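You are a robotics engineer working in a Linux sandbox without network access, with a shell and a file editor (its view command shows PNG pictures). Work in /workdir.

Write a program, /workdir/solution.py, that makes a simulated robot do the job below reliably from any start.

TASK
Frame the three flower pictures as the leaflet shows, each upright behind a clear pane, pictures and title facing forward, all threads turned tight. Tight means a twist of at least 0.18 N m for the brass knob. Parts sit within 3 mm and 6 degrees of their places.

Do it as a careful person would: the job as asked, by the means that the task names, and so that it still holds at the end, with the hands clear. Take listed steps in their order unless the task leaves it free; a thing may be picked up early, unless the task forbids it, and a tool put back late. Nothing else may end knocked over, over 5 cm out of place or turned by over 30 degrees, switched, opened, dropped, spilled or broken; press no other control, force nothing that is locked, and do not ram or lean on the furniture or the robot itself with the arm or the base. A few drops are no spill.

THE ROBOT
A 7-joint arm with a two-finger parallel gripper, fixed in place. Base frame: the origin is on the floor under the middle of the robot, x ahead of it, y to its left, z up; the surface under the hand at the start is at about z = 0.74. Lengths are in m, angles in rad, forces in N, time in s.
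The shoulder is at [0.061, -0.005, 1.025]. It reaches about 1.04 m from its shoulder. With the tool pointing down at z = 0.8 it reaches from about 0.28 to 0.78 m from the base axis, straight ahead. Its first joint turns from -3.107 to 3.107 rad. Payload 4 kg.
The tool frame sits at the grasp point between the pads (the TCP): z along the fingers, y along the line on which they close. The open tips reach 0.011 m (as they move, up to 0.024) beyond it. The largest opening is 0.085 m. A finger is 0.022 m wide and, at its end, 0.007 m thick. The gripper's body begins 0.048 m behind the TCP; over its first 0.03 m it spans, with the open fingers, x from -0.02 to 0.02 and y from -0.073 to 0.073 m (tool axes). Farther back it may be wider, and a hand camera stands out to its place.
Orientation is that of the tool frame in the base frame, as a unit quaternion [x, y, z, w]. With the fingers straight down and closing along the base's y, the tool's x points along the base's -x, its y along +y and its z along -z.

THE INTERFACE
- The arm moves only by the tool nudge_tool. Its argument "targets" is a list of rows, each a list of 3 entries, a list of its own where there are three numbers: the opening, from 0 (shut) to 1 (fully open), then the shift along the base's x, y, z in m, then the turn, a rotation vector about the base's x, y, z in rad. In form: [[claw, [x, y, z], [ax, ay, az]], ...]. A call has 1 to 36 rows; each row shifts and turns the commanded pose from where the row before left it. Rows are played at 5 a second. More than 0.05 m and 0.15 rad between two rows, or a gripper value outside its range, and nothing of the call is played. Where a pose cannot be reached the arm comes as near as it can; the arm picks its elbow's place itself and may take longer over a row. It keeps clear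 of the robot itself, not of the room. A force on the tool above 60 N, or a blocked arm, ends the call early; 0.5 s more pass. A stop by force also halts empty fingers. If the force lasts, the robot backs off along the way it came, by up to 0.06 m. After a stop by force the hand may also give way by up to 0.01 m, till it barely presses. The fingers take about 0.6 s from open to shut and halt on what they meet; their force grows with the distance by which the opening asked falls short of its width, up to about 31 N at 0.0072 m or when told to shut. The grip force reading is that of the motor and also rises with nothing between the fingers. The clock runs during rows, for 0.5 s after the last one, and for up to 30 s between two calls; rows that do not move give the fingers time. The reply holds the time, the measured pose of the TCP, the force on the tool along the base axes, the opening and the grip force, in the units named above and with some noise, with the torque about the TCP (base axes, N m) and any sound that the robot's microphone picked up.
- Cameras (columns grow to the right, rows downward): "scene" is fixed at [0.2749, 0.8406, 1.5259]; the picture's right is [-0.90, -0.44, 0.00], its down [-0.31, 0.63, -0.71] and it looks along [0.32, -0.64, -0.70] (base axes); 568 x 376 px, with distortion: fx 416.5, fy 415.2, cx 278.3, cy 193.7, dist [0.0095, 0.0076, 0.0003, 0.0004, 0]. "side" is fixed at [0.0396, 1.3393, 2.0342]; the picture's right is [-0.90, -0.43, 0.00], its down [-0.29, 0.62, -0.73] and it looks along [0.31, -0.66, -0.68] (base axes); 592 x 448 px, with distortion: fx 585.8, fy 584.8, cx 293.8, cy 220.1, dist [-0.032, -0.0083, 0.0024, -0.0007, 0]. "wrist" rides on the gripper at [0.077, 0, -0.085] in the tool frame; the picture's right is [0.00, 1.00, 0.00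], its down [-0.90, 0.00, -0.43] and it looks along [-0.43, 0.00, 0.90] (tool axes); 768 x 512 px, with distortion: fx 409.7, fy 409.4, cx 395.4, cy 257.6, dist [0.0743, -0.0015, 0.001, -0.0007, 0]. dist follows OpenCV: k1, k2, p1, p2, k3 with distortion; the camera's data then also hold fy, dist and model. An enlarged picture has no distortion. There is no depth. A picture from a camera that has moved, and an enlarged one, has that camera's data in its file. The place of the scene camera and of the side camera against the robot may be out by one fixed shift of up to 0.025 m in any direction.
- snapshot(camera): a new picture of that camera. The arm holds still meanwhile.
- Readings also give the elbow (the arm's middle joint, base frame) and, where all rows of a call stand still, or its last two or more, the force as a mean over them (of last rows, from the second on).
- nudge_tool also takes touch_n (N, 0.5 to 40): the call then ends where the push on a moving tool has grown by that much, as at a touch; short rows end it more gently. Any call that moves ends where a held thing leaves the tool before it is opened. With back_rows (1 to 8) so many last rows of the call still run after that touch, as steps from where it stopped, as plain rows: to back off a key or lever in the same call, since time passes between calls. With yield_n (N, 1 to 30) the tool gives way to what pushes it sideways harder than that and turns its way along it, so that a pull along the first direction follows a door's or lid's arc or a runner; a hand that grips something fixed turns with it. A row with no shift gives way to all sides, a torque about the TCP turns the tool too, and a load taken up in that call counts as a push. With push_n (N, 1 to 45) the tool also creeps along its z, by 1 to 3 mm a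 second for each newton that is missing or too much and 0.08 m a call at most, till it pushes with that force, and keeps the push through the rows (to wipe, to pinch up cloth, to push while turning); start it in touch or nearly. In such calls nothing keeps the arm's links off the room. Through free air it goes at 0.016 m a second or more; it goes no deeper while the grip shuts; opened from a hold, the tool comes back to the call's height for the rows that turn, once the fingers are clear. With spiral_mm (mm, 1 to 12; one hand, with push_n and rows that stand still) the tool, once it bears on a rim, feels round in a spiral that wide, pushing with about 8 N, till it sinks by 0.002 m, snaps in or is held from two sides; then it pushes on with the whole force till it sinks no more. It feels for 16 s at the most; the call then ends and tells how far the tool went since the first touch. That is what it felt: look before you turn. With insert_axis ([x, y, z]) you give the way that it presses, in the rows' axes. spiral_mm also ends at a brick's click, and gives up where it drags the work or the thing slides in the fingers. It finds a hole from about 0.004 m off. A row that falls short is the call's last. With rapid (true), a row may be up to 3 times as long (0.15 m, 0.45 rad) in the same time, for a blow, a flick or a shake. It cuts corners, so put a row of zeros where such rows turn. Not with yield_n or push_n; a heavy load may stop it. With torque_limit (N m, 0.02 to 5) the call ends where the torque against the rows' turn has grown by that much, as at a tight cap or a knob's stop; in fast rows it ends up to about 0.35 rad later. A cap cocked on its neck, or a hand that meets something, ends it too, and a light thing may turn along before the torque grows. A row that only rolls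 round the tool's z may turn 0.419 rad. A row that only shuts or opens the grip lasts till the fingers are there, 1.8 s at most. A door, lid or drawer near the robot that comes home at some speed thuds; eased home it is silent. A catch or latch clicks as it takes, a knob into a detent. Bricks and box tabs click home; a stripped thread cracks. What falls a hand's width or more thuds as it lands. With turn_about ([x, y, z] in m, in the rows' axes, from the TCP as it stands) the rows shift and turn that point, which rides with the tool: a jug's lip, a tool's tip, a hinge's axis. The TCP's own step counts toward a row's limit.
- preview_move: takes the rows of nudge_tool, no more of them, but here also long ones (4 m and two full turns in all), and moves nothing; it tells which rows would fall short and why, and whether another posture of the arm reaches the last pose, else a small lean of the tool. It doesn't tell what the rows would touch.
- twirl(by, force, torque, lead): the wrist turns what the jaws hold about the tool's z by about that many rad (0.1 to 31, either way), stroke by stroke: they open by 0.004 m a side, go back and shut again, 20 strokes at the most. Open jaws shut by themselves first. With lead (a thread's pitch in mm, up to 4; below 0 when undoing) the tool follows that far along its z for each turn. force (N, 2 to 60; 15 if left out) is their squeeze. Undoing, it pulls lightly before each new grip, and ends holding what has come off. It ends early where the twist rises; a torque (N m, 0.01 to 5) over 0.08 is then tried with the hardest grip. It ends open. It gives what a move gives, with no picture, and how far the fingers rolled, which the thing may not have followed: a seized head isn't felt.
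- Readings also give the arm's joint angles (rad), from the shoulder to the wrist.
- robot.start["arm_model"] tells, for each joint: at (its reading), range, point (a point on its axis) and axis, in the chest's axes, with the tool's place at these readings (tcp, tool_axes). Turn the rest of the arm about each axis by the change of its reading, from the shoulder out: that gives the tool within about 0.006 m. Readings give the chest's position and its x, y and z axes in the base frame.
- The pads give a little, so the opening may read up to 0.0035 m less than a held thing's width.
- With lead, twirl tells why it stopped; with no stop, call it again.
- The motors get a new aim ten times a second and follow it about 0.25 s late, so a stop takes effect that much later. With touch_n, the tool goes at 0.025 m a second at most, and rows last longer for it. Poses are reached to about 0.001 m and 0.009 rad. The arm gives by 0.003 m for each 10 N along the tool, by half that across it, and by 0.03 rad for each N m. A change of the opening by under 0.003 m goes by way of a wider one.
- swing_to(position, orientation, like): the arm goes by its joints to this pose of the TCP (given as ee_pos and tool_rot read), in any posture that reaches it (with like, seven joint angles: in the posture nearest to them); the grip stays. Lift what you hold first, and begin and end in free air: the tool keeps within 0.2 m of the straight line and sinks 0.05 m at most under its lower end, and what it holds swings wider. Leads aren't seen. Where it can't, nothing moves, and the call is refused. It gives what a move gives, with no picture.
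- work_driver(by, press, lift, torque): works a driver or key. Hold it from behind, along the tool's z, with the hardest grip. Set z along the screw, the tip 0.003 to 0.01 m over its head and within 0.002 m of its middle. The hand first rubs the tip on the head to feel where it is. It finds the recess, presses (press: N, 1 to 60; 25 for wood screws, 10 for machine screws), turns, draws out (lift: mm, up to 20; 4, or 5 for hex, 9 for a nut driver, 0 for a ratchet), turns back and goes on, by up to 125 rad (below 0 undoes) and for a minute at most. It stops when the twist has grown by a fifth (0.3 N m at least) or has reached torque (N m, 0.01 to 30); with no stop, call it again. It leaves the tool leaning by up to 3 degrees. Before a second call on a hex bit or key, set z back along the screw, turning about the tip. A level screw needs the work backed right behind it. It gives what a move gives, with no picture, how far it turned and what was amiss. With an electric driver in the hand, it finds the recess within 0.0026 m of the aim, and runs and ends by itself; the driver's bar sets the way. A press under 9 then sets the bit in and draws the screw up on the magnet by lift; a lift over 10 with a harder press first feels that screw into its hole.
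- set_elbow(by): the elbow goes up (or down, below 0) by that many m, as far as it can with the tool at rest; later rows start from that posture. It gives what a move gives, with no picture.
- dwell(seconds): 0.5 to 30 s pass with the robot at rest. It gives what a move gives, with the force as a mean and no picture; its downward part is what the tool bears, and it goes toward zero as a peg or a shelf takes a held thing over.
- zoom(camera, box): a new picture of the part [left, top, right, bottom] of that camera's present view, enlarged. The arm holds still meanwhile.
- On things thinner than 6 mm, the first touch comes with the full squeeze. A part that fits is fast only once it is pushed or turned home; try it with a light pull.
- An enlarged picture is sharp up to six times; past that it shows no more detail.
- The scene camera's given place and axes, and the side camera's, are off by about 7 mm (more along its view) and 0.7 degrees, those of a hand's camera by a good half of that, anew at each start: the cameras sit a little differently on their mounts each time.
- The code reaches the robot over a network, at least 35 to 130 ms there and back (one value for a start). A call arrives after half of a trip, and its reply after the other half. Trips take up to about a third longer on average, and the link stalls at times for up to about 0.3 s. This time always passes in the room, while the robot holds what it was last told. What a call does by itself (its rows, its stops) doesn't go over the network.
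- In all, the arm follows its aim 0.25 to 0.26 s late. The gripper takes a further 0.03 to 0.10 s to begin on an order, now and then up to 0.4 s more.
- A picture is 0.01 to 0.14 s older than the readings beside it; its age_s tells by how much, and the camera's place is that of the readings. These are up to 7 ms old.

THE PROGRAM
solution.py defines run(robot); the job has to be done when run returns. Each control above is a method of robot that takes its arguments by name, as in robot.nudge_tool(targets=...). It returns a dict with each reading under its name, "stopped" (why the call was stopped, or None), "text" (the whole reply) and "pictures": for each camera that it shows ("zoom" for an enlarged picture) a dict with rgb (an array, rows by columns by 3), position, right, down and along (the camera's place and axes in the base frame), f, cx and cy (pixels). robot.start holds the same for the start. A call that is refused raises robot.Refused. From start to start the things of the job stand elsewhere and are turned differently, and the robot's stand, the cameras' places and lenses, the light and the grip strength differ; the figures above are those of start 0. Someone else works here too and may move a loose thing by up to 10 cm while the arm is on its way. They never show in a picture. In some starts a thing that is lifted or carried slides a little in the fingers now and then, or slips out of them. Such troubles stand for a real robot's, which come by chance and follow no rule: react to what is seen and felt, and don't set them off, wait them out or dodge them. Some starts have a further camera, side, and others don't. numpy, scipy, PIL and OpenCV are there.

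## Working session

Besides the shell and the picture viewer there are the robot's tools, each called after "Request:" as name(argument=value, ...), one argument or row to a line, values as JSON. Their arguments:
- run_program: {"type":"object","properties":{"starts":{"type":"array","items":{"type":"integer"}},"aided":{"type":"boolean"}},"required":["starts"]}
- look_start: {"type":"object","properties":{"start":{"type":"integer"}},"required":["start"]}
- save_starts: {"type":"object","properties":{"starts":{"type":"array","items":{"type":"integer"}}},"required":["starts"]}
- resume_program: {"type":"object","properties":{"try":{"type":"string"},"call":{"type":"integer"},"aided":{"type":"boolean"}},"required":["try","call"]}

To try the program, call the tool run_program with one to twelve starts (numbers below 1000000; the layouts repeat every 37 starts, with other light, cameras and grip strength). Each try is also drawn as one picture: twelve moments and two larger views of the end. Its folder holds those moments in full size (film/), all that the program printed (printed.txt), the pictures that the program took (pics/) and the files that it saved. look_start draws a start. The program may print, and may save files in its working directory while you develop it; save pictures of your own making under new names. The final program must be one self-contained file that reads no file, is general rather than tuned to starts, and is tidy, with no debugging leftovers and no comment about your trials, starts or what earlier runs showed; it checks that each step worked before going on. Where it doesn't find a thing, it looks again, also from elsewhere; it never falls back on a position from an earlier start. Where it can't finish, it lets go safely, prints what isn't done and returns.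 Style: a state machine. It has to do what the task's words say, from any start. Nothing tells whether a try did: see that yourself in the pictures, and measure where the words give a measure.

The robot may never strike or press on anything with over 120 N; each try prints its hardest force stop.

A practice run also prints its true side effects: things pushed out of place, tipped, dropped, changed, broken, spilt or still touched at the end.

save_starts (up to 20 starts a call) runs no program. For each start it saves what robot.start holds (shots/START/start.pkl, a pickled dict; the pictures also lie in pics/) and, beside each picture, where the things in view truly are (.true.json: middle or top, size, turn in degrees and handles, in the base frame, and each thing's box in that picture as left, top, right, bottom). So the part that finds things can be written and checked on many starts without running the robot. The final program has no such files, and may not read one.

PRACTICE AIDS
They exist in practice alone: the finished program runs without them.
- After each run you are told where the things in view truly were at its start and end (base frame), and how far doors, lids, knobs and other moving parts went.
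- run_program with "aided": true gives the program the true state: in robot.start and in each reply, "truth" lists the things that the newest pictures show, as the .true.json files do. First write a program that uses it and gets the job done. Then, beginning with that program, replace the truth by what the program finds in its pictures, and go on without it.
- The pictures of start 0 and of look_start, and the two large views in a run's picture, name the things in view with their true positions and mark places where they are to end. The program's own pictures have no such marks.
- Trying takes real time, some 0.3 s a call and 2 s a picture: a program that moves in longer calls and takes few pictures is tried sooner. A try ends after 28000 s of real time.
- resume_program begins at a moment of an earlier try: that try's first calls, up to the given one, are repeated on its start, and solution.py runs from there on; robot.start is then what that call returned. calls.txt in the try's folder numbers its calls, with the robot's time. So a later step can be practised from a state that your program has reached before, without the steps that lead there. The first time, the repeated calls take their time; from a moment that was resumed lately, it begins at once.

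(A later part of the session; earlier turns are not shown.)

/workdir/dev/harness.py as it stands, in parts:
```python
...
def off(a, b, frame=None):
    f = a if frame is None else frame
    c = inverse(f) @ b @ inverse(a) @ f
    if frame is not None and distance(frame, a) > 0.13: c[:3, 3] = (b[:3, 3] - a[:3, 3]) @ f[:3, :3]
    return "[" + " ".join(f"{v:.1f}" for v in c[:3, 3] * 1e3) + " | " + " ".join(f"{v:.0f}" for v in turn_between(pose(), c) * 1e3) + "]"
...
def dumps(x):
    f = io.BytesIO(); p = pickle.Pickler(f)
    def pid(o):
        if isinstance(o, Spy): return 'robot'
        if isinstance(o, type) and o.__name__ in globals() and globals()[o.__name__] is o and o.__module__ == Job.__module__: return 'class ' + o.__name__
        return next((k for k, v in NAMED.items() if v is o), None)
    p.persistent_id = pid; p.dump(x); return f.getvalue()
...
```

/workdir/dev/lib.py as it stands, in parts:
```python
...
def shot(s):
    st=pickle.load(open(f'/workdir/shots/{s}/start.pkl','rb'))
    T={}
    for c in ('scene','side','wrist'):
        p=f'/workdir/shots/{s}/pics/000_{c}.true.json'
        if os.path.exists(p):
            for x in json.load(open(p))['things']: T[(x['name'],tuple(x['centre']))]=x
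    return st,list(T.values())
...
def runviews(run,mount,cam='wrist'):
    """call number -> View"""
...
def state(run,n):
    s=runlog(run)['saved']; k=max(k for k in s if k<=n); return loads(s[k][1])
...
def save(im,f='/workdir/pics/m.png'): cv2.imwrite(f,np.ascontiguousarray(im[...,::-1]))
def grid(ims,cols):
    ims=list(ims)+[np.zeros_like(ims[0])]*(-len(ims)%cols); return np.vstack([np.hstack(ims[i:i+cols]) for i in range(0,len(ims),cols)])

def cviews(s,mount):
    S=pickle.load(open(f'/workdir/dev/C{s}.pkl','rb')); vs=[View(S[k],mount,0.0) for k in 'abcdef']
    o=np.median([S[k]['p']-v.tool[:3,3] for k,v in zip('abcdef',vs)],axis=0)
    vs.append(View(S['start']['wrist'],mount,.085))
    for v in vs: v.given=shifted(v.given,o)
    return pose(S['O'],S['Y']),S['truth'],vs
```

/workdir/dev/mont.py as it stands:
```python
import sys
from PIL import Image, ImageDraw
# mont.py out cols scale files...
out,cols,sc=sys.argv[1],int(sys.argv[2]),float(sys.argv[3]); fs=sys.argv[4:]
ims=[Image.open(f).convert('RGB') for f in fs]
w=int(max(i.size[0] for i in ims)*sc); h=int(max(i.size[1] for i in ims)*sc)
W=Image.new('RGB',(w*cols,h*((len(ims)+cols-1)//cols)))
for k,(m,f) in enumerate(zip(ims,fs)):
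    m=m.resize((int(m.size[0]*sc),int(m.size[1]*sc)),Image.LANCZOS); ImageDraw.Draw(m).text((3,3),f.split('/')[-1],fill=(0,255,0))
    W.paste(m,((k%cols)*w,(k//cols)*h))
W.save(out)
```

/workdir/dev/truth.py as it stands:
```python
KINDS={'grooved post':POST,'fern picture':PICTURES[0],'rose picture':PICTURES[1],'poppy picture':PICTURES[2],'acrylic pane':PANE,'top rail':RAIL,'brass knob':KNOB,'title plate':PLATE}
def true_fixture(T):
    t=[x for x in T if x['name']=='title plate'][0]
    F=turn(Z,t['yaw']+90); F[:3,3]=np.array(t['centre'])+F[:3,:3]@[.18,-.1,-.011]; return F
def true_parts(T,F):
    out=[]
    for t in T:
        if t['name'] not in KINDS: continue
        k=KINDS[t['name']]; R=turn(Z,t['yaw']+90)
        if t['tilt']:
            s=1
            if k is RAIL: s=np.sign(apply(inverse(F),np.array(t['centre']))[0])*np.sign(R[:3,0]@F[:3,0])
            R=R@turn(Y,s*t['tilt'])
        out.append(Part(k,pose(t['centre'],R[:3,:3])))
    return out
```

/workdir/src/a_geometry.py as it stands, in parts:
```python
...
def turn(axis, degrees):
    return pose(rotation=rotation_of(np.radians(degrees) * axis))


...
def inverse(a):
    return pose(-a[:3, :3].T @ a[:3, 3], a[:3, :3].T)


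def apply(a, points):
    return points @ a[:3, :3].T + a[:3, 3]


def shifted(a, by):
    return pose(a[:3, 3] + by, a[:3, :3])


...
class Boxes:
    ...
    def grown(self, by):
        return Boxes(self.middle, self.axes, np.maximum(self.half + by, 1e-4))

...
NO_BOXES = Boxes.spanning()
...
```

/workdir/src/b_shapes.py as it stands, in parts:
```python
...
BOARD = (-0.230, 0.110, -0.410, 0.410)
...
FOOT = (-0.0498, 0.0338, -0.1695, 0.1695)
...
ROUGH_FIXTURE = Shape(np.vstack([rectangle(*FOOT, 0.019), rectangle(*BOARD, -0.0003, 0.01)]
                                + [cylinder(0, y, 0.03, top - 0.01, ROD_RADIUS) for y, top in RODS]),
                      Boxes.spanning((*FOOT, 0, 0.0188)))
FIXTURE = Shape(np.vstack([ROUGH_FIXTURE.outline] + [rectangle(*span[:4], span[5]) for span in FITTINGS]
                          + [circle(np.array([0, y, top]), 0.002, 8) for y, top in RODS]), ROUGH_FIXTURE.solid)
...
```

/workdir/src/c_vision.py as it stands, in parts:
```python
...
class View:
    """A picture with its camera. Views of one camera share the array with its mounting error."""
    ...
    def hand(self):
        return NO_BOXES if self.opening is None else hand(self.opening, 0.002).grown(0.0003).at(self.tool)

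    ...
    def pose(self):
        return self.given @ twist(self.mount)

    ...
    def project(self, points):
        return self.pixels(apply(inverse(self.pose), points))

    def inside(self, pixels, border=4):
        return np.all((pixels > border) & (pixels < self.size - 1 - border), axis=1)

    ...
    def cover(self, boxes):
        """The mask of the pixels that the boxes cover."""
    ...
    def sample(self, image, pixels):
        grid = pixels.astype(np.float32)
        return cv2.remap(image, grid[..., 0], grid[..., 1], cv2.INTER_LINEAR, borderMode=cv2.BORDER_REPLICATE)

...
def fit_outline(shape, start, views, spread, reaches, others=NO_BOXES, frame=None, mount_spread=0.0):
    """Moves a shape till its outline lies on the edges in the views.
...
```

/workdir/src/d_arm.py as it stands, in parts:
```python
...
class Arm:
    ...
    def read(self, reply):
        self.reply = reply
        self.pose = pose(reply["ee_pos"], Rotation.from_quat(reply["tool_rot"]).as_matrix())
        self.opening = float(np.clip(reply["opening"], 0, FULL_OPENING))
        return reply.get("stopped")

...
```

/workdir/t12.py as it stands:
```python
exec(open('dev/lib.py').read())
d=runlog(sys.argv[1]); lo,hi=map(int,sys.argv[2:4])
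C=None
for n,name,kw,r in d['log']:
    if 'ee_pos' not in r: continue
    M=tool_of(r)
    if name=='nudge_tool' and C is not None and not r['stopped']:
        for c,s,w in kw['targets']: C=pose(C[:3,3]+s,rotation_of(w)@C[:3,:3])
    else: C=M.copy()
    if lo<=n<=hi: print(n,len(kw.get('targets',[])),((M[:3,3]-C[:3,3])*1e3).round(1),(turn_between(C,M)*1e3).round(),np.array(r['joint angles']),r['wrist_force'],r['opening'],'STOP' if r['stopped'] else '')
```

```bash
cd /workdir; cut -c1-200 runs/012_start5/printed.txt | head -48
```

```text
#0 t0 == survey [-0.241, 0.304, -0.911, 1.449, 0.239, 1.504, 2.478]
#15 t18 fixture 0.934 0.937 [-0.0 0.3 -0.8 | -0 0 0] mount [-2.79  -4.654  2.721 -0.272 -2.835  0.995]
#15 t18 == choose [0.429, 0.97, 0.077, 0.579, 0.082, 1.501, -1.005]
#15 t18 plan knob [-0.198  0.011  0.016] to [0.    0.144 0.163] tilt 15 cost 0.721 fall 0.000
#15 t18 == approach [0.429, 0.97, 0.077, 0.579, 0.082, 1.501, -1.005]
#18 t22 seen 0.690 [-0.4 0.3 -0.0 | -0 -0 0]
#18 t22 == grasp [0.517, 0.524, -0.061, 1.885, 0.291, 0.515, -0.665]
#21 t27 at grasp [0.2 0.4 0.2 | -6 -1 -0] [-0.3, 0.3, -0.4]
#22 t28 gripped 0.026 42.100 [0.1 0.2 0.1 | -4 -1 -0] [0.0, -0.6, -0.5]
#23 t28 held first 0.848 [-0.8 0.0 0.6 | 0 -5 0] end [-0.6 -0.4 -0.8 | -3 5 0] 0.026
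#24 t30 == carry [0.497, 0.623, -0.061, 1.862, 0.337, 0.442, -0.693]
#26 t33 == put [0.447, 1.009, -0.278, 0.531, 0.251, 1.356, -0.065]
#27 t33 held hover 0.727 [-0.7 0.0 0.7 | 0 -1 0] end [-0.5 -0.3 -0.8 | -1 1 -0] 0.026
#29 t35 over [-0.7 -0.8 14.1] [-1. -1. -2.] [0.4, 0.0, -1.5] [0.0, 0.0, 0.0]
#29 t35 == experiment [0.44, 1.007, -0.276, 0.59, 0.251, 1.302, -0.072]
#30 t37 touch head [ 0.2 -0.   6.8] F [1.2, 0.3, 0.4] T [0.01, -0.01, -0.01] o 0.0257 42.200 [ 0.44  1.01 -0.27  0.6   0.25  1.28 -0.07] stopped in row 8: the force on the tool changed by as much a
#30 t37 [-0.    -0.     0.017]
#31 t37    truth [(array([ 0.068, -0.292,  6.834]), -90.0, 0)]
#32 t38 shut head [ 0.  -0.1  6.6] F [0.5, 0.3, -0.4] T [-0.01, 0.02, -0.02] o 0.0259 4.500 [ 0.44  1.01 -0.27  0.6   0.25  1.28 -0.07] 
#33 t40 fwd0 head [-0.2  0.5  6.5] F [-0.5, 0.7, -0.2] T [-0.1, 0.1, -0.01] o 0.0273 12.600 [ 0.66  1.01  0.54  0.63 -0.49  1.31 -0.99] 
#34 t42 fwd0 head [0.6 0.6 6.4] F [-0.7, 1.9, 0.1] T [0.05, -0.06, -0.05] o 0.0270 11.800 [ 0.72  1.04  0.77  0.64 -0.7   1.34 -2.09] 
#35 t43 open head [ 0.  -0.3  6.6] F [0.1, 0.1, -0.1] T [-0.01, 0.03, 0.02] o 0.0380 0.000 [ 0.72  1.03  0.76  0.65 -0.7   1.34 -2.08] 
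#36 t43    truth [(array([ 0.068, -0.292,  6.834]), 139.0, 0)]
#37 t44 back0 head [ 0.4 -0.2  6.8] F [-0.4, 0.3, -0.9] T [-0.01, -0.01, 0.01] o 0.0380 0.100 [ 0.5   1.   -0.04  0.61  0.03  1.27 -1.2 ] 
#38 t46 back0 head [-0.1 -0.3  7.4] F [0.0, -0.2, -0.3] T [0.04, 0.01, 0.01] o 0.0380 0.100 [ 0.32  1.09 -0.82  0.58  0.77  1.37 -0.3 ] 
#39 t48 back0 head [-0.4  0.   6.4] F [1.0, 0.2, -0.1] T [0.04, 0.01, 0.0] o 0.0380 0.000 [ 0.31  1.11 -0.94  0.59  0.88  1.39  0.78] 
#40 t50 back0 head [ 0.6 -0.5  7. ] F [-0.1, -0.2, -0.1] T [-0.05, 0.0, -0.02] o 0.0380 0.100 [ 0.3   1.15 -1.07  0.56  1.    1.44  1.89] 
#42 t52 shut head [0.2 0.1 6.3] F [-0.1, -0.4, -0.3] T [0.0, 0.04, 0.01] o 0.0272 10.800 [ 0.3   1.15 -1.07  0.56  1.    1.44  1.89] 
#43 t53 fwd1 head [ 0.2 -0.1  5.8] F [1.1, 0.8, -0.1] T [-0.03, -0.03, 0.01] o 0.0272 10.900 [ 0.42  1.03 -0.35  0.58  0.32  1.3   0.99] 
#44 t55 fwd1 head [ 0.2 -0.1  5.4] F [0.2, 0.6, -0.1] T [0.03, 0.0, -0.01] o 0.0260 7.900 [ 0.63  1.01  0.44  0.62 -0.41  1.3   0.16] 
#45 t56 fwd1 head [ 0.7 -0.4  6.5] F [1.7, 0.1, 0.9] T [0.0, -0.05, 0.01] o 0.0271 11.500 [ 0.7   1.04  0.75  0.62 -0.68  1.36 -0.83] 
#46 t58 fwd1 head [ 0.1 -0.4  6. ] F [-0.8, 0.0, -0.7] T [-0.02, -0.09, -0.03] o 0.0271 11.500 [ 0.74  1.06  0.9   0.64 -0.82  1.38 -1.86] 
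#47 t59 open head [ 0.1 -0.3  6. ] F [-0.5, 0.7, 0.5] T [-0.03, -0.02, 0.01] o 0.0383 0.000 [ 0.74  1.06  0.9   0.65 -0.82  1.38 -1.86] 
#48 t59    truth [(array([ 0.068, -0.292,  5.834]), -104.0, 0)]
#49 t64 back1 head [ 0.5 -0.6  6.2] F [-0.1, -1.3, 0.1] T [0.0, 0.02, -0.03] o 0.0383 0.100 [ 0.34  1.08 -0.74  0.58  0.7   1.35  1.92] 
#51 t66 shut head [0.7 0.3 4.9] F [1.4, 0.8, 0.2] T [0.04, 0.0, -0.03] o 0.0271 8.100 [ 0.34  1.08 -0.74  0.58  0.7   1.35  1.92] 
#52 t68 fwd2 head [0.4 0.2 4.5] F [0.1, 0.0, 0.0] T [0.01, 0.0, -0.04] o 0.0271 12.000 [ 0.38  1.07 -0.58  0.56  0.55  1.35  0.89] 
#53 t70 fwd2 head [0.2 0.3 4.4] F [-0.2, 0.0, 0.1] T [-0.02, 0.0, 0.01] o 0.0257 7.800 [ 0.4   1.03 -0.42  0.59  0.39  1.3  -0.14] 
#54 t72 fwd2 head [0.3 0.4 4.5] F [1.0, 0.6, 0.6] T [-0.12, 0.06, -0.04] o 0.0271 12.200 [ 0.45  1.01 -0.24  0.61  0.22  1.27 -1.18] 
#55 t74 fwd2 head [0.4 0.6 4.4] F [-0.7, -0.1, 0.1] T [-0.02, 0.0, 0.0] o 0.0271 11.400 [ 0.5   0.99 -0.05  0.64  0.05  1.24 -2.2 ] 
#56 t76 open head [ 0.2 -0.1  5. ] F [-0.1, -0.1, 0.8] T [0.02, 0.01, -0.01] o 0.0383 0.100 [ 0.5   0.98 -0.05  0.65  0.05  1.24 -2.2 ] 
#57 t76    truth [(array([ 0.068, -0.292,  4.834]), 5.0, 0)]
#58 t81 back2 head [-0.  -0.3  5.2] F [0.1, 0.2, 0.2] T [-0.04, 0.01, 0.02] o 0.0383 0.100 [ 0.31  1.12 -0.94  0.58  0.89  1.4   2.15] 
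#60 t82 shut head [1.1 0.1 4.8] F [0.3, -1.0, 1.5] T [0.02, 0.01, 0.02] o 0.0272 8.000 [ 0.32  1.12 -0.94  0.58  0.89  1.4   2.15] 
#61 t91 fwd3 head [0.3 0.6 3.8] F [-2.5, -0.4, 1.1] T [0.01, -0.01, -0.02] o 0.0272 11.700 [ 0.76  1.06  0.94  0.68 -0.86  1.36 -1.85] 
#62 t93 open head [0.4 0.6 4.2] F [0.1, 0.0, 0.1] T [0.01, -0.03, 0.01] o 0.0382 0.200 [ 0.76  1.06  0.93  0.67 -0.86  1.36 -1.85] 
#63 t93    truth [(array([ 0.068, -0.292,  3.834]), 101.0, 0)]
#64 t98 back3 head [ 0.1 -0.3  4. ] F [0.3, 0.8, -1.1] T [-0.01, 0.01, -0.01] o 0.0382 0.000 [ 0.35  1.08 -0.73  0.58  0.7   1.35  1.9 ] 
```

```bash
cd /workdir
grep -n "plan\|held" runs/008_start0/printed.txt | cut -c1-130 | sed -n 1,60p; python dev/mont.py pics/m.png 3 0.66 runs/008_start0/pics/{033,085,154,175,195,216,237,258,161}_wrist.png
```

```text
4:#15 t19 plan post [-0.153 -0.205  0.014] to [0.    0.144 0.077] tilt 70 cost 0.400 fall 0.000
10:#23 t31 held first 0.929 [-0.1 0.3 -0.1 | -1 1 -4] end [-0.1 -0.7 -0.0 | -4 -1 0] 0.022
13:#27 t37 held hover 0.935 [-0.1 0.2 0.2 | -1 0 -4] end [0.2 -0.6 -0.2 | -4 -0 0] 0.022
20:#35 t52 plan post [-0.153 -0.37   0.014] to [0.    0.048 0.077] tilt 75 cost 1.100 fall 0.000
26:#43 t64 held first 0.919 [-0.1 -0.1 -0.3 | 0 3 1] end [-0.2 0.1 -0.0 | 1 -3 -0] 0.022
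30:#48 t77 held hover 0.866 [-0.2 -0.0 -0.6 | -0 -9 0] end [-1.0 0.0 -0.1 | 0 9 -0] 0.022
37:#56 t90 plan post [-0.153 -0.26   0.014] to [ 0.    -0.048  0.077] tilt 80 cost 1.200 fall 0.000
43:#64 t101 held first 0.811 [-1.0 -0.0 0.4 | -0 -4 -0] end [-0.2 0.0 -1.0 | -0 4 -0] 0.022
46:#68 t108 held hover 0.885 [0.4 -0.0 -0.1 | 0 3 -0] end [0.3 0.0 0.4 | -0 -3 0] 0.022
53:#76 t120 plan post [-0.153 -0.315  0.014] to [-0.104 -0.339  0.057] tilt 80 cost 1.500 fall 0.000
59:#84 t132 held first 0.892 [-0.2 0.1 -0.2 | 0 12 -2] end [1.0 -0.2 -0.1 | -2 -12 0] 0.022
63:#89 t144 held hover 0.915 [-0.4 0.0 0.3 | -0 6 -1] end [0.8 -0.1 -0.4 | -1 -6 0] 0.022
68:#95 t150 plan post [-0.104 -0.339  0.057] to [-0.    -0.144  0.077] tilt 55 cost 0.000 fall 0.000
74:#103 t158 held first 0.906 [-0.3 -0.0 -0.1 | -0 2 -0] end [-0.0 -0.0 -0.2 | -0 -2 -0] 0.022
77:#107 t165 held hover 0.935 [0.1 0.1 -0.4 | -0 3 -1] end [0.0 -0.1 0.3 | -1 -3 -0] 0.022
84:#115 t180 plan fern [-0.07   0.34   0.056] to [0.006 0.096 0.076] tilt 60 cost 0.384 fall 0.048
90:#123 t190 held first 0.930 [-0.3 0.1 1.5 | -1 -12 -0] end [-0.0 -0.2 -1.0 | -1 12 -1] 0.081
93:#127 t195 held hover 0.986 [0.4 0.2 0.9 | -2 -8 0] end [0.1 -0.2 -0.0 | -1 8 -2] 0.081
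99:#134 t205 plan rose [-0.18   0.27   0.056] to [ 0.006 -0.     0.076] tilt 60 cost 0.224 fall 0.028
105:#142 t214 held first 0.889 [-1.1 0.3 1.8 | -0 -1 -2] end [0.9 -0.5 -1.9 | -2 1 0] 0.081
108:#146 t219 held hover 0.945 [-2.4 -0.1 3.3 | 0 -7 -1] end [1.0 0.0 -3.6 | -1 7 1] 0.081
114:#153 t230 plan poppy [0.04  0.26  0.056] to [ 0.006 -0.096  0.076] tilt 60 cost 0.384 fall 0.048
120:#161 t239 held first 0.910 [-0.4 -0.1 1.3 | 1 8 0] end [1.8 0.1 -1.1 | 0 -8 1] 0.081
123:#165 t244 held hover 0.979 [-2.0 -0.1 3.0 | 0 -11 0] end [0.6 0.1 -3.1 | 0 11 0] 0.081
129:#172 t254 plan pane [-0.04  -0.29   0.056] to [-0.007  0.096  0.076] tilt 20 cost 0.552 fall 0.044
135:#180 t265 held first 0.966 [0.3 0.1 -0.3 | -0 -10 -1] end [-0.8 -0.2 0.5 | -0 10 1] 0.081
138:#184 t271 held hover 0.980 [-0.3 0.2 0.6 | -1 1 -1] end [0.0 -0.3 -0.6 | -1 -1 1] 0.081
144:#191 t281 plan pane [ 0.015 -0.29   0.056] to [-0.007 -0.     0.076] tilt 20 cost 0.392 fall 0.024
150:#199 t292 held first 0.664 [-1.1 0.1 1.9 | -0 37 -0] end [3.2 -0.1 -2.2 | -0 -37 0] 0.081
153:#203 t297 held hover 0.810 [-0.2 -0.0 -0.6 | 0 6 0] end [0.2 0.1 0.5 | 0 -6 -0] 0.081
159:#210 t308 plan pane [ 0.07  -0.29   0.056] to [-0.007 -0.096  0.076] tilt 60 cost 0.384 fall 0.048
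165:#218 t320 held first 0.979 [-0.2 -0.1 0.5 | 0 -0 1] end [0.3 0.2 -0.5 | 1 0 -0] 0.081
168:#222 t325 held hover 0.889 [-0.8 -0.1 1.0 | 0 -5 2] end [-0.0 0.3 -1.1 | 2 5 -1] 0.081
174:#229 t335 plan top rail [-0.105  0.     0.007] to [-0.124  0.006  0.007] tilt 10 cost 1.900 fall 0.000
180:#237 t347 held first 0.974 [-0.3 -0.2 1.3 | 1 6 -4] end [-0.2 0.0 -1.4 | 6 0 4] 0.032
183:#241 t350 held hover 0.975 [-0.3 -0.2 1.5 | 1 5 -4] end [-0.2 0.0 -1.5 | 5 0 4] 0.032
188:#247 t356 plan top rail [-0.124  0.006  0.007] to [-0.     0.     0.141] tilt 55 cost 0.400 fall 0.000
195:#256 t370 held first 0.937 [-0.5 -0.3 1.5 | 3 5 -2] end [-0.4 1.0 -1.2 | 5 0 3] 0.032
198:#260 t374 held hover 0.941 [-0.5 -0.2 1.3 | 2 13 -2] end [-0.3 1.0 -1.0 | 13 0 3] 0.032
205:#268 t383 plan knob [-0.242 -0.088  0.003] to [-0.     0.144  0.163] tilt 20 cost 0.444 fall 0.000
211:#276 t396 held first 0.889 [-0.5 -0.1 -0.0 | 0 -4 0] end [-0.6 0.1 -0.2 | 0 4 -0] 0.026
214:#280 t401 held hover 0.917 [-0.8 -0.1 -0.1 | 0 -6 0] end [-0.9 0.1 -0.1 | 0 6 -0] 0.026
```

View /workdir/pics/m.png

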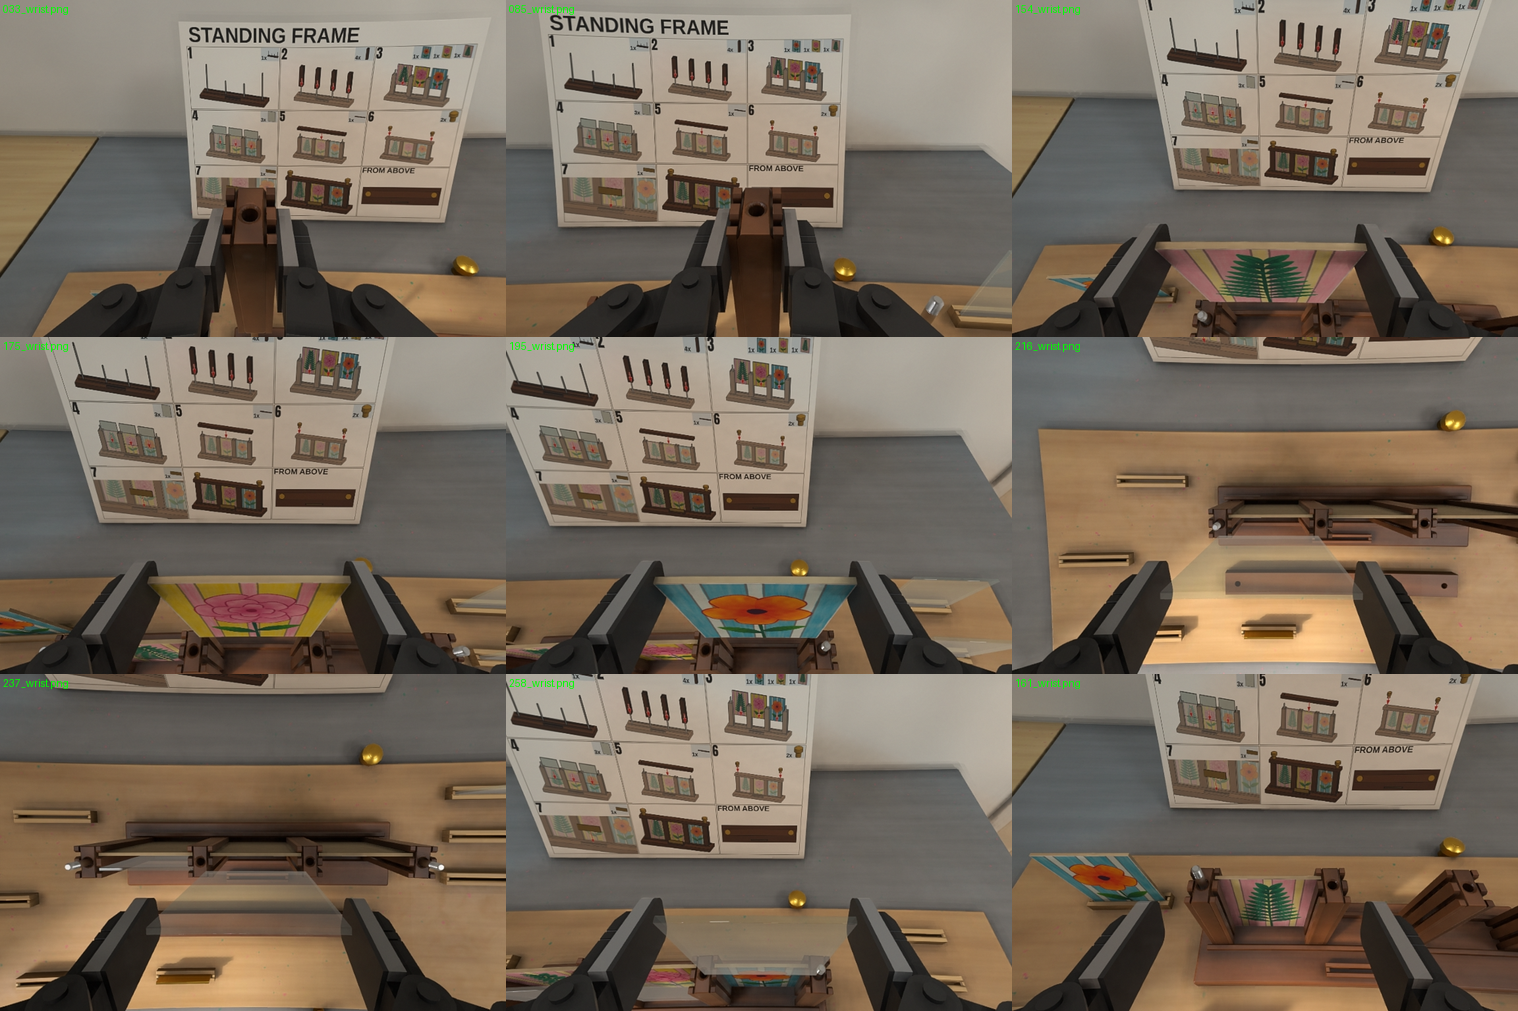

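```bash
cd /workdir && sed -n 3,80p runs/011_start0/printed.txt | cut -c1-150 | grep -v "== " | tail -42; python t12.py 008_start0 259 267
```

```text
#35 t52 put 0.933 [0.2 -0.1 -0.2 | 0 -4 2]
#35 t52 plan post [-0.153 -0.26   0.014] to [-0.167 -0.087  0.057] tilt 80 cost 1.500 fall 0.000
#38 t64 seen 0.932 [0.1 0.6 -0.0 | -0 0 -0]
#41 t68 at grasp [-1.3 2.5 0.1 | 0 -2 -0] [0.2, -0.5, 0.1]
#42 t70 gripped 0.022 31.000 [-1.3 2.4 -0.0 | 0 -4 -0] [-0.5, 0.9, 0.2]
#43 t70 held first 0.802 [-0.6 -0.2 0.0 | -0 -6 1] end [-0.7 0.4 -0.6 | 1 6 -0] 0.022
#47 t81 ELBOW [0.4101, -0.1142, 1.2299] [-0.302, 1.061, -0.005, 1.794, -1.232, 1.475, 2.866] [0.4969, 0.1712, 0.8726] time: 80.8 | ee_pos: [0.4969, 0.
#48 t81 held hover 0.854 [-0.9 -0.1 0.4 | 0 -7 1] end [-0.5 0.2 -0.9 | 1 7 -0] 0.022
#50 t83 over [-0.4 -0.4  3.7] [-5.  1. -1.] [-0.4, -0.1, -0.2] [-0.02, 0.01, -0.01]
#51 t85 seat True [ 0.4 -0.1  0.9] [-4. -2.  0.] [0.3, 0.3, -0.5] [0.03, -0.05, 0.0]
#54 t87 put 0.948 [0.6 0.2 -0.3 | -1 2 -0]
#54 t87 plan post [-0.167 -0.087  0.057] to [ 0.    -0.144  0.077] tilt 55 cost 0.000 fall 0.000
#57 t94 seen 0.824 [-0.1 -0.2 -0.0 | -0 -0 4]
#60 t99 at grasp [0.2 -1.1 -0.2 | -7 7 7] [-0.4, 0.4, 0.5]
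#61 t100 gripped 0.022 30.900 [-0.2 -1.2 -0.6 | -7 7 7] [-1.7, 0.1, -0.6]
#62 t100 held first 0.930 [0.5 0.2 -0.6 | -1 10 -2] end [0.8 -0.4 0.7 | -2 -10 0] 0.022
#66 t106 held hover 0.873 [0.2 0.2 -0.5 | -1 2 -3] end [-0.0 -0.5 0.5 | -3 -2 0] 0.022
#68 t109 over [  0.5  -0.  143.7] [5. 6. 7.] [-0.9, 0.0, -0.2] [-0.01, 0.04, -0.02]
#69 t111 entry False [ -0.2  -0.1 129.8] [7. 8. 8.] [0.0, 1.6, 0.9] [0.14, 0.01, 0.04]
#70 t116 down False [-0.1  0.3  6.8] [-6. -1. -1.] [0.0, -0.1, -0.3] [0.07, 0.0, -0.02]
#71 t118 seat True [ 0.6 -0.3  0.1] [-4. -3.  0.] [0.3, 1.2, -0.1] [0.14, -0.02, 0.01]
#74 t121 put 0.886 [0.4 -0.4 -0.1 | -1 3 2]
#74 t121 plan top rail [-0.105  0.     0.007] to [-0.118 -0.012  0.007] tilt -15 cost 1.900 fall 0.000
#77 t130 seen 0.985 [-0.6 0.3 -0.1 | 0 -0 -0]
#80 t134 at grasp [0.1 -0.3 0.1 | 1 -3 -6] [0.7, 0.0, -0.4]
#81 t136 gripped 0.032 30.500 [-0.2 0.0 -0.2 | 3 -1 -6] [-0.3, 0.1, -0.4]
#82 t136 held first 0.992 [0.3 -0.1 0.8 | 1 1 4] end [-0.1 0.0 -0.9 | 1 0 -4] 0.032
#86 t139 held hover 0.991 [0.2 -0.1 0.6 | 0 -5 2] end [-0.1 -0.1 -0.6 | -5 0 -2] 0.032
#88 t141 over [0.5 0.7 4.5] [ 0.  4. -3.] [-0.5, 0.4, -1.6] [0.02, 0.02, 0.01]
#89 t143 seat True [-0.1 -0.   0.3] [ 0.  4. -3.] [-1.1, 0.8, 1.5] [-0.22, 0.1, -0.23]
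#92 t145 put 0.985 [-0.3 -0.8 -0.8 | -6 -0 -10]
#92 t145 plan top rail [-0.118 -0.012  0.007] to [0.    0.    0.141] tilt 55 cost 0.400 fall 0.000
#95 t150 seen 0.928 [-0.1 -0.1 -0.1 | 0 -0 -13]
#98 t154 at grasp [-0.5 0.7 0.4 | 0 3 3] [-0.7, 0.3, 0.2]
#99 t156 gripped 0.032 30.200 [-0.2 1.0 -0.4 | 0 3 3] [0.2, 0.3, 0.7]
#100 t156 held first 0.943 [-0.2 -0.3 1.6 | 3 0 -2] end [-0.4 1.2 -1.1 | 0 0 3] 0.032
#104 t159 held hover 0.923 [-0.4 -0.3 1.0 | 2 10 -2] end [-0.3 0.8 -0.8 | 10 0 3] 0.032
#106 t162 over [ 0.3  0.3 28.3] [-2. -3.  2.] [0.0, 0.3, -0.6] [-0.04, 0.03, -0.03]
#107 t164 entry False [ 0.2  0.3 16.7] [-1. -3. -1.] [-1.2, -0.3, -0.9] [-0.04, 0.03, -0.08]
#108 t164 down False [-0.3  1.5  6.1] [ 1. -5. -1.] [-0.2, 0.4, -1.1] [0.0, 0.0, -0.07]
#109 t166 seat False [-0.8 -0.3 -0. ] [ 1.  2. -0.] [0.6, 1.7, 3.3] [-0.06, 0.05, -0.19]
#112 t170 put 0.990 [-0.8 0.6 -1.0 | 2 -0 -1]
259 9 [ 0.4 -1.5  2.2] [ 1.  1. -1.] [-0.14   0.923 -0.29   1.166 -0.806  1.175  1.901] [0.0, 0.2, -1.6] 0.0321 
261 2 [ 0.4 -1.4  1.8] [ 1.  1. -1.] [-0.14   0.937 -0.293  1.178 -0.808  1.157  1.92 ] [-1.1, 0.0, -1.6] 0.0321 
262 2 [ 0.3 -1.1  0.9] [ 1. -0. -0.] [-0.14   0.949 -0.295  1.182 -0.808  1.147  1.93 ] [-0.4, 0.4, -1.9] 0.0321 
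263 6 [0.3 0.2 0.2] [ 1.  1. -1.] [-0.131  0.962 -0.278  1.192 -0.829  1.136  1.958] [0.1, -1.6, -0.6] 0.0321 
264 2 [0.1 1.2 7. ] [ 4. -4.  1.] [-0.136  0.965 -0.283  1.197 -0.831  1.133  1.97 ] [-1.1, 0.5, 8.3] 0.0321 
265 12 [0. 0. 0.] [0. 0. 0.] [-0.141  0.97  -0.29   1.197 -0.833  1.133  1.977] [0.2, -0.4, 0.5] 0.0321 STOP
266 2 [ 0.4 -0.9  0.2] [-12.   3.   0.] [-0.134  0.967 -0.283  1.19  -0.824  1.136  1.962] [0.2, -0.4, 0.6] 0.0479 
267 4 [ 1.  -2.2  1. ] [-12.   3.   0.] [-0.225  0.918 -0.274  1.141 -0.785  1.272  1.932] [0.3, 1.3, 0.0] 0.0479 
```

```bash
cd /workdir && cat > t14.py <<'EOF'
exec(open('dev/lib.py').read())
def ortho(v,F,h,cell=.004,ur=(-.45,.55),vr=(-.7,.7)):
    u,w=np.meshgrid(np.arange(ur[1],ur[0],-cell),np.arange(vr[1],vr[0],-cell),indexing='ij')
    P=apply(F,np.c_[u.ravel(),w.ravel(),np.full(u.size,h)]); px=v.project(P); ok=v.inside(px)
    im=v.sample(v.rgb,px.reshape(*u.shape,2)); im[~ok.reshape(u.shape)]=0; return im
ims=[]
for s in range(20):
    st,T=shot(s); F=true_fixture(T); v=View(st['pictures']['scene'],np.zeros(6)); im=ortho(v,F,0); cv2.putText(im,str(s),(5,20),0,.7,(0,255,0),2); ims.append(im)
save(grid(ims,5))
EOF
python t14.py
```

```text
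(no output)
```

View /workdir/pics/m.png

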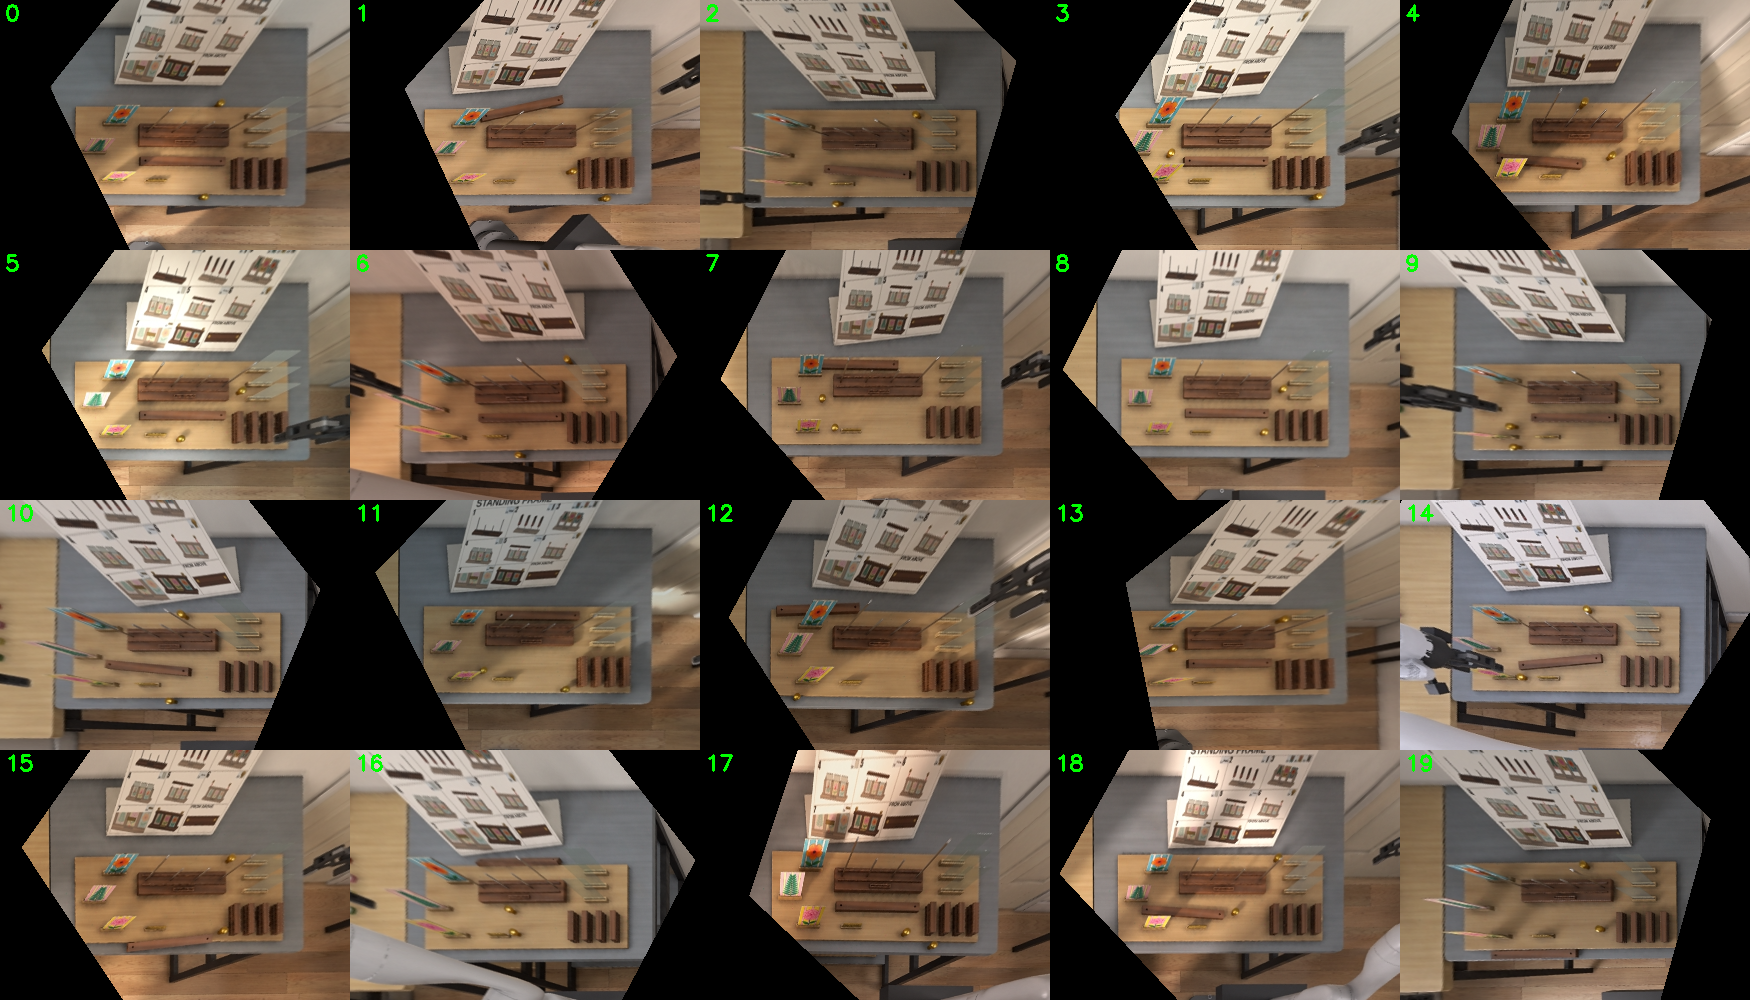

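```bash
cd /workdir && cat > src/f_find.py <<'EOF'
# ---------------------------------------------------------------------------------- finding things

BOARD_LEVEL = 0.752     # about; the survey measures it
TINTS = np.array([[1 / 3, 1, 1], [1 / 3, 0, -2], [1 / 3, -1, 1]], np.float32)   # log RGB to light, warmth, purple


def plane(frame, height, middle, reach, cell):
    """A grid of points on a level plane: rows run along the frame's x and columns along its y."""
    xs, ys = (m + cell * np.arange(-round(r / cell), round(r / cell) + 1) for m, r in zip(middle, reach))
    return apply(frame, np.stack(np.broadcast_arrays(xs[:, None], ys, height), -1))


def tints_at(view, points, blockers=NO_BOXES):
    """The tints that a view shows at an array of points, and where it shows them."""
    pixels = view.project(points.reshape(-1, 3))
    seen = view.inside(pixels).reshape(points.shape[:-1])
    pixels = pixels.reshape(*points.shape[:-1], 2)
    seen &= view.sample(view.cover(view.hand.grown(0.002) + blockers).astype(np.uint8), pixels) == 0
    return view.sample(view.log, pixels) @ TINTS, seen & ((points - view.eye) @ view.pose[:3, 2] > 0)


def turned(image, degrees):
    """The map as it shows in a frame turned about its middle, and the way from there back to the map's cells."""
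    rows, columns = image.shape[:2]
    back = cv2.getRotationMatrix2D(((columns - 1) / 2, (rows - 1) / 2), degrees, 1)
    return cv2.warpAffine(image, back, (columns, rows), flags=cv2.INTER_LINEAR | cv2.WARP_INVERSE_MAP), back


def find_board(views, shoulder):
    """The fixture's rough pose and how well it matches: a warm board on a cool table, with a dark foot on it."""
    cell, middle = 0.008, np.array([(BOARD[0] + BOARD[1]) / 2, 0])
    x, y, _ = plane(pose(), 0, middle, (0.195, 0.435), cell).transpose(2, 0, 1)
    pattern = np.zeros((*x.shape, 3), np.float32)
    for (x0, x1, y0, y1), tint in ((BOARD, (0.3, 0.66, -0.13)), (FOOT, (-0.3, 0.5, 0.2))):
        pattern[(x > x0) & (x < x1) & (y > y0) & (y < y1)] = tint
    points = plane(pose(), BOARD_LEVEL, shoulder[:2] + (0.4, 0), (1.05, 1.05), cell)
    total, count = 0, 0
    for view in views:
        tints, seen = tints_at(view, points)
        total, count = total + tints * seen[..., None], count + seen[..., None]
    image = total / np.maximum(count, 1)
    image = (image - np.median(image[count[..., 0] > 0], axis=0)) * (count > 0)
    weights = np.array([0.4, 1, 2], np.float32)
    image, best = np.clip(image * weights, -0.7, 0.7).astype(np.float32), (0.0, None)
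    for degrees in range(0, 360, 2):
        view_of_map, back = turned(image, degrees)
        _, match, _, corner = cv2.minMaxLoc(cv2.matchTemplate(view_of_map, pattern * weights, cv2.TM_CCOEFF_NORMED))
        column, row = back @ (*(corner + (np.array(x.shape[::-1]) - 1) / 2), 1)
        fixture = shifted(turn(Z, degrees), points[0, 0] + (row * cell, column * cell, 0)) @ pose((*-middle, 0))
        if match > best[0] and apply(inverse(fixture), shoulder)[0] < BOARD[0]:
            best = (match, fixture)
    return best
EOF
cat > t15.py <<'EOF'
exec(open('dev/lib.py').read())
for s in range(20):
    st,T=shot(s); F=true_fixture(T); out=[]
    for c in ('scene','side'):
        if c in st['pictures']:
            t=time.time(); m,G=find_board([View(st['pictures'][c],np.zeros(6))],np.array([.061,0,1.025])); out+=[c,round(m,2),off(F,G),round(time.time()-t,1)]
    print(s,*out)
for s in (1,3,5,16):
    F,T,vs=cviews(s,np.zeros(6)); m,G=find_board(vs[:3],np.array([.061,0,1.025])); print(s,m,off(F,G))
EOF
python t15.py
```

```text
0 scene 0.49 [8.0 -27.0 0.0 | 0 0 0] 3.5 side 0.56 [16.0 -3.0 0.0 | 0 0 0] 2.8
1 scene 0.55 [8.0 -17.4 0.0 | 0 0 17] 2.9 side 0.5 [32.0 -16.9 0.0 | 0 0 17] 3.3
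2 scene 0.64 [-4.0 13.0 0.0 | 0 0 0] 2.4 side 0.63 [-12.0 -11.0 0.0 | 0 0 0] 2.5
3 scene 0.47 [9.6 -2.3 0.0 | 0 0 -35] 2.7 side 0.56 [-8.0 5.0 0.0 | 0 0 0] 2.6
4 scene 0.44 [29.3 -3.2 0.0 | 0 0 -35] 2.8 side 0.54 [2.0 3.0 0.0 | 0 0 0] 3.0
5 scene 0.52 [-10.0 -25.0 0.0 | 0 0 0] 3.6 side 0.61 [6.0 7.0 0.0 | 0 0 0] 2.9
6 scene 0.61 [-13.8 8.3 0.0 | 0 0 35] 2.9 side 0.45 [13.4 -6.9 0.0 | 0 0 -35] 2.9
7 scene 0.58 [10.0 -5.0 0.0 | 0 0 0] 2.7 side 0.66 [-6.0 11.0 0.0 | 0 0 0] 2.7
8 scene 0.62 [4.0 5.0 0.0 | 0 0 0] 2.6 side 0.6 [-4.0 13.0 0.0 | 0 0 0] 2.6
9 scene 0.67 [-14.0 -3.0 0.0 | 0 0 0] 2.5 side 0.64 [-6.0 -11.0 0.0 | 0 0 0] 3.8
10 scene 0.64 [-12.0 -9.0 0.0 | 0 0 0] 2.9 side 0.41 [3.5 -12.6 0.0 | 0 0 -35] 2.5
11 scene 0.64 [16.0 -11.0 0.0 | 0 0 0] 2.6 side 0.71 [0.0 -11.0 0.0 | 0 0 0] 2.9
12 scene 0.54 [0.3 8.0 0.0 | 0 0 -35] 3.9 side 0.55 [16.0 -0.5 0.0 | 0 0 -35] 3.9
13 scene 0.57 [0.0 -19.0 0.0 | 0 0 0] 3.5 side 0.53 [16.0 5.0 0.0 | 0 0 0] 3.4
14 scene 0.65 [18.0 -1.0 0.0 | 0 0 0] 3.5 side 0.63 [-6.0 -1.0 0.0 | 0 0 0] 3.6
15 scene 0.59 [16.6 -9.2 0.0 | 0 0 35] 3.3 side 0.47 [-8.0 7.0 0.0 | 0 0 0] 3.0
16 scene 0.63 [-12.0 -3.0 0.0 | 0 0 0] 2.7 side 0.52 [10.2 9.2 0.0 | 0 0 35] 3.6
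17 scene 0.5 [29.7 0.5 0.0 | 0 0 -35] 4.2 side 0.56 [4.0 -3.0 0.0 | 0 0 0] 4.3
18 scene 0.6 [20.0 23.0 0.0 | 0 0 0] 4.3 side 0.66 [12.0 -17.0 0.0 | 0 0 0] 4.7
19 scene 0.59 [-4.0 11.0 0.0 | 0 0 0] 4.1 side 0.51 [16.8 -0.6 0.0 | 0 0 35] 4.9
1 0.5890350937843323 [-0.2 -1.5 0.0 | 0 0 17]
3 0.6191776990890503 [-1.6 4.2 0.0 | 0 0 35]
5 0.6165852546691895 [-2.0 -1.0 0.0 | 0 0 0]
16 0.5723508596420288 [5.7 1.3 0.0 | 0 0 -35]
```

```bash
cd /workdir && cat > t16.py <<'EOF'
exec(open('dev/lib.py').read())
sets={}
for s in (1,3,5,16):
    mount=np.zeros(6); F,T,vs=cviews(s,mount); vs=vs[:6]
    m,G=find_board(vs[:3],np.array([.061,0,1.025]))
    G,sh=fit_outline(ROUGH_FIXTURE,G,vs,[0.01]*3+[0.0005,0.0005,0.03],[0.014,0.01,0.008,0.006,0.004,0.003,0.002,0.0015],mount_spread=[0.004]*3+[0.005]*3)
    G,sh2=fit_outline(FIXTURE,G,vs,[0.003]*3+[0.0005,0.0005,0.005],[0.0015,0.001,0.001],mount_spread=[0.002]*3+[0.003]*3)
    print(s,sh,sh2,off(F,G),mount*1e3,[np.round(apply(inverse(G),v.eye),2) for v in vs])
    sets[s]=(G,T,vs)
for run in ('011_start0','012_start5'):
    st=state(run,16); vs=[v for n,v in runviews(run,st['arm'].mount).items() if n<=15]; sets[run]=(st['fixture'],shot(int(run.split('start')[1]))[1],vs)
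open('dev/sets.pkl','wb').write(dumps(sets))
ims=[]
for s in (1,16,'012_start5'):
    G,T,vs=sets[s]
    P=plane(G,0.014,(0,0),(.34,.52),.002); tot=0;cnt=0
    for v in vs:
        t,seen=tints_at(v,P); b,sb=tints_at(v,plane(G,0,(-.06,0),(.16,.4),.01)); ref=np.median(b[sb],axis=0); print(s,ref)
        tot=tot+(t-ref)*seen[...,None]; cnt=cnt+seen[...,None]
    im=(tot/np.maximum(cnt,1))[::-1,::-1]
    ims+=[np.repeat(np.clip(128+im[...,i:i+1]*k,0,255),3,2).astype(np.uint8) for i,k in enumerate((120,130,300))]
save(grid(ims,3))
EOF
python t16.py
```

```text
1 0.8970229380185456 0.9155507559395248 [-0.0 0.2 -1.4 | 0 0 0] [-0.712 -2.413  3.113 -2.184  2.472  2.847] [array([-0.05, -0.25,  0.4 ]), array([-0.05, -0.  ,  0.4 ]), array([-0.06,  0.18,  0.39]), array([-0.06, -0.12,  0.31]), array([-0.1 , -0.08,  0.29]), array([ 0.  , -0.19,  0.29])]
3 0.9520225776105362 0.9518472395184724 [0.2 0.2 -0.3 | 0 -0 -0] [ 1.076 -1.362 -3.935  1.735 -2.963  9.539] [array([-0.06, -0.25,  0.4 ]), array([-0.06,  0.  ,  0.4 ]), array([-0.06,  0.18,  0.4 ]), array([-0.05, -0.13,  0.32]), array([-0.17, -0.  ,  0.27]), array([ 0.  , -0.19,  0.29])]
5 0.9367924528301886 0.9039630949884672 [-0.1 -0.1 -0.6 | 0 0 -0] [-2.503 -4.112  2.561  0.732 -3.272  1.723] [array([-0.05, -0.25,  0.4 ]), array([-0.05,  0.  ,  0.4 ]), array([-0.05,  0.18,  0.39]), array([-0.06, -0.12,  0.31]), array([-0.16,  0.  ,  0.27]), array([ 0.01, -0.19,  0.29])]
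16 0.879784102060844 0.8914047043306221 [0.1 0.3 -1.0 | -0 -0 1] [ 1.855  2.609  2.906  3.878 -1.058 -5.604] [array([-0.06, -0.25,  0.4 ]), array([-0.06, -0.  ,  0.4 ]), array([-0.06,  0.18,  0.39]), array([-0.06, -0.13,  0.31]), array([-0.11, -0.07,  0.29]), array([-0.  , -0.19,  0.29])]
1 [ 4.996  0.46  -0.045]
1 [ 4.905  0.482 -0.058]
1 [ 4.987  0.477 -0.072]
1 [ 5.02   0.446 -0.037]
1 [ 4.947  0.486 -0.061]
1 [ 4.835  0.482 -0.052]
16 [ 4.787  0.428 -0.079]
16 [ 4.853  0.434 -0.077]
16 [ 4.941  0.431 -0.082]
16 [ 4.913  0.44  -0.086]
16 [ 4.807  0.463 -0.093]
16 [ 4.929  0.432 -0.08 ]
012_start5 [ 4.634  0.463 -0.075]
012_start5 [ 4.757  0.476 -0.094]
012_start5 [ 4.697  0.481 -0.091]
012_start5 [ 4.831  0.493 -0.103]
012_start5 [ 4.607  0.495 -0.09 ]
```

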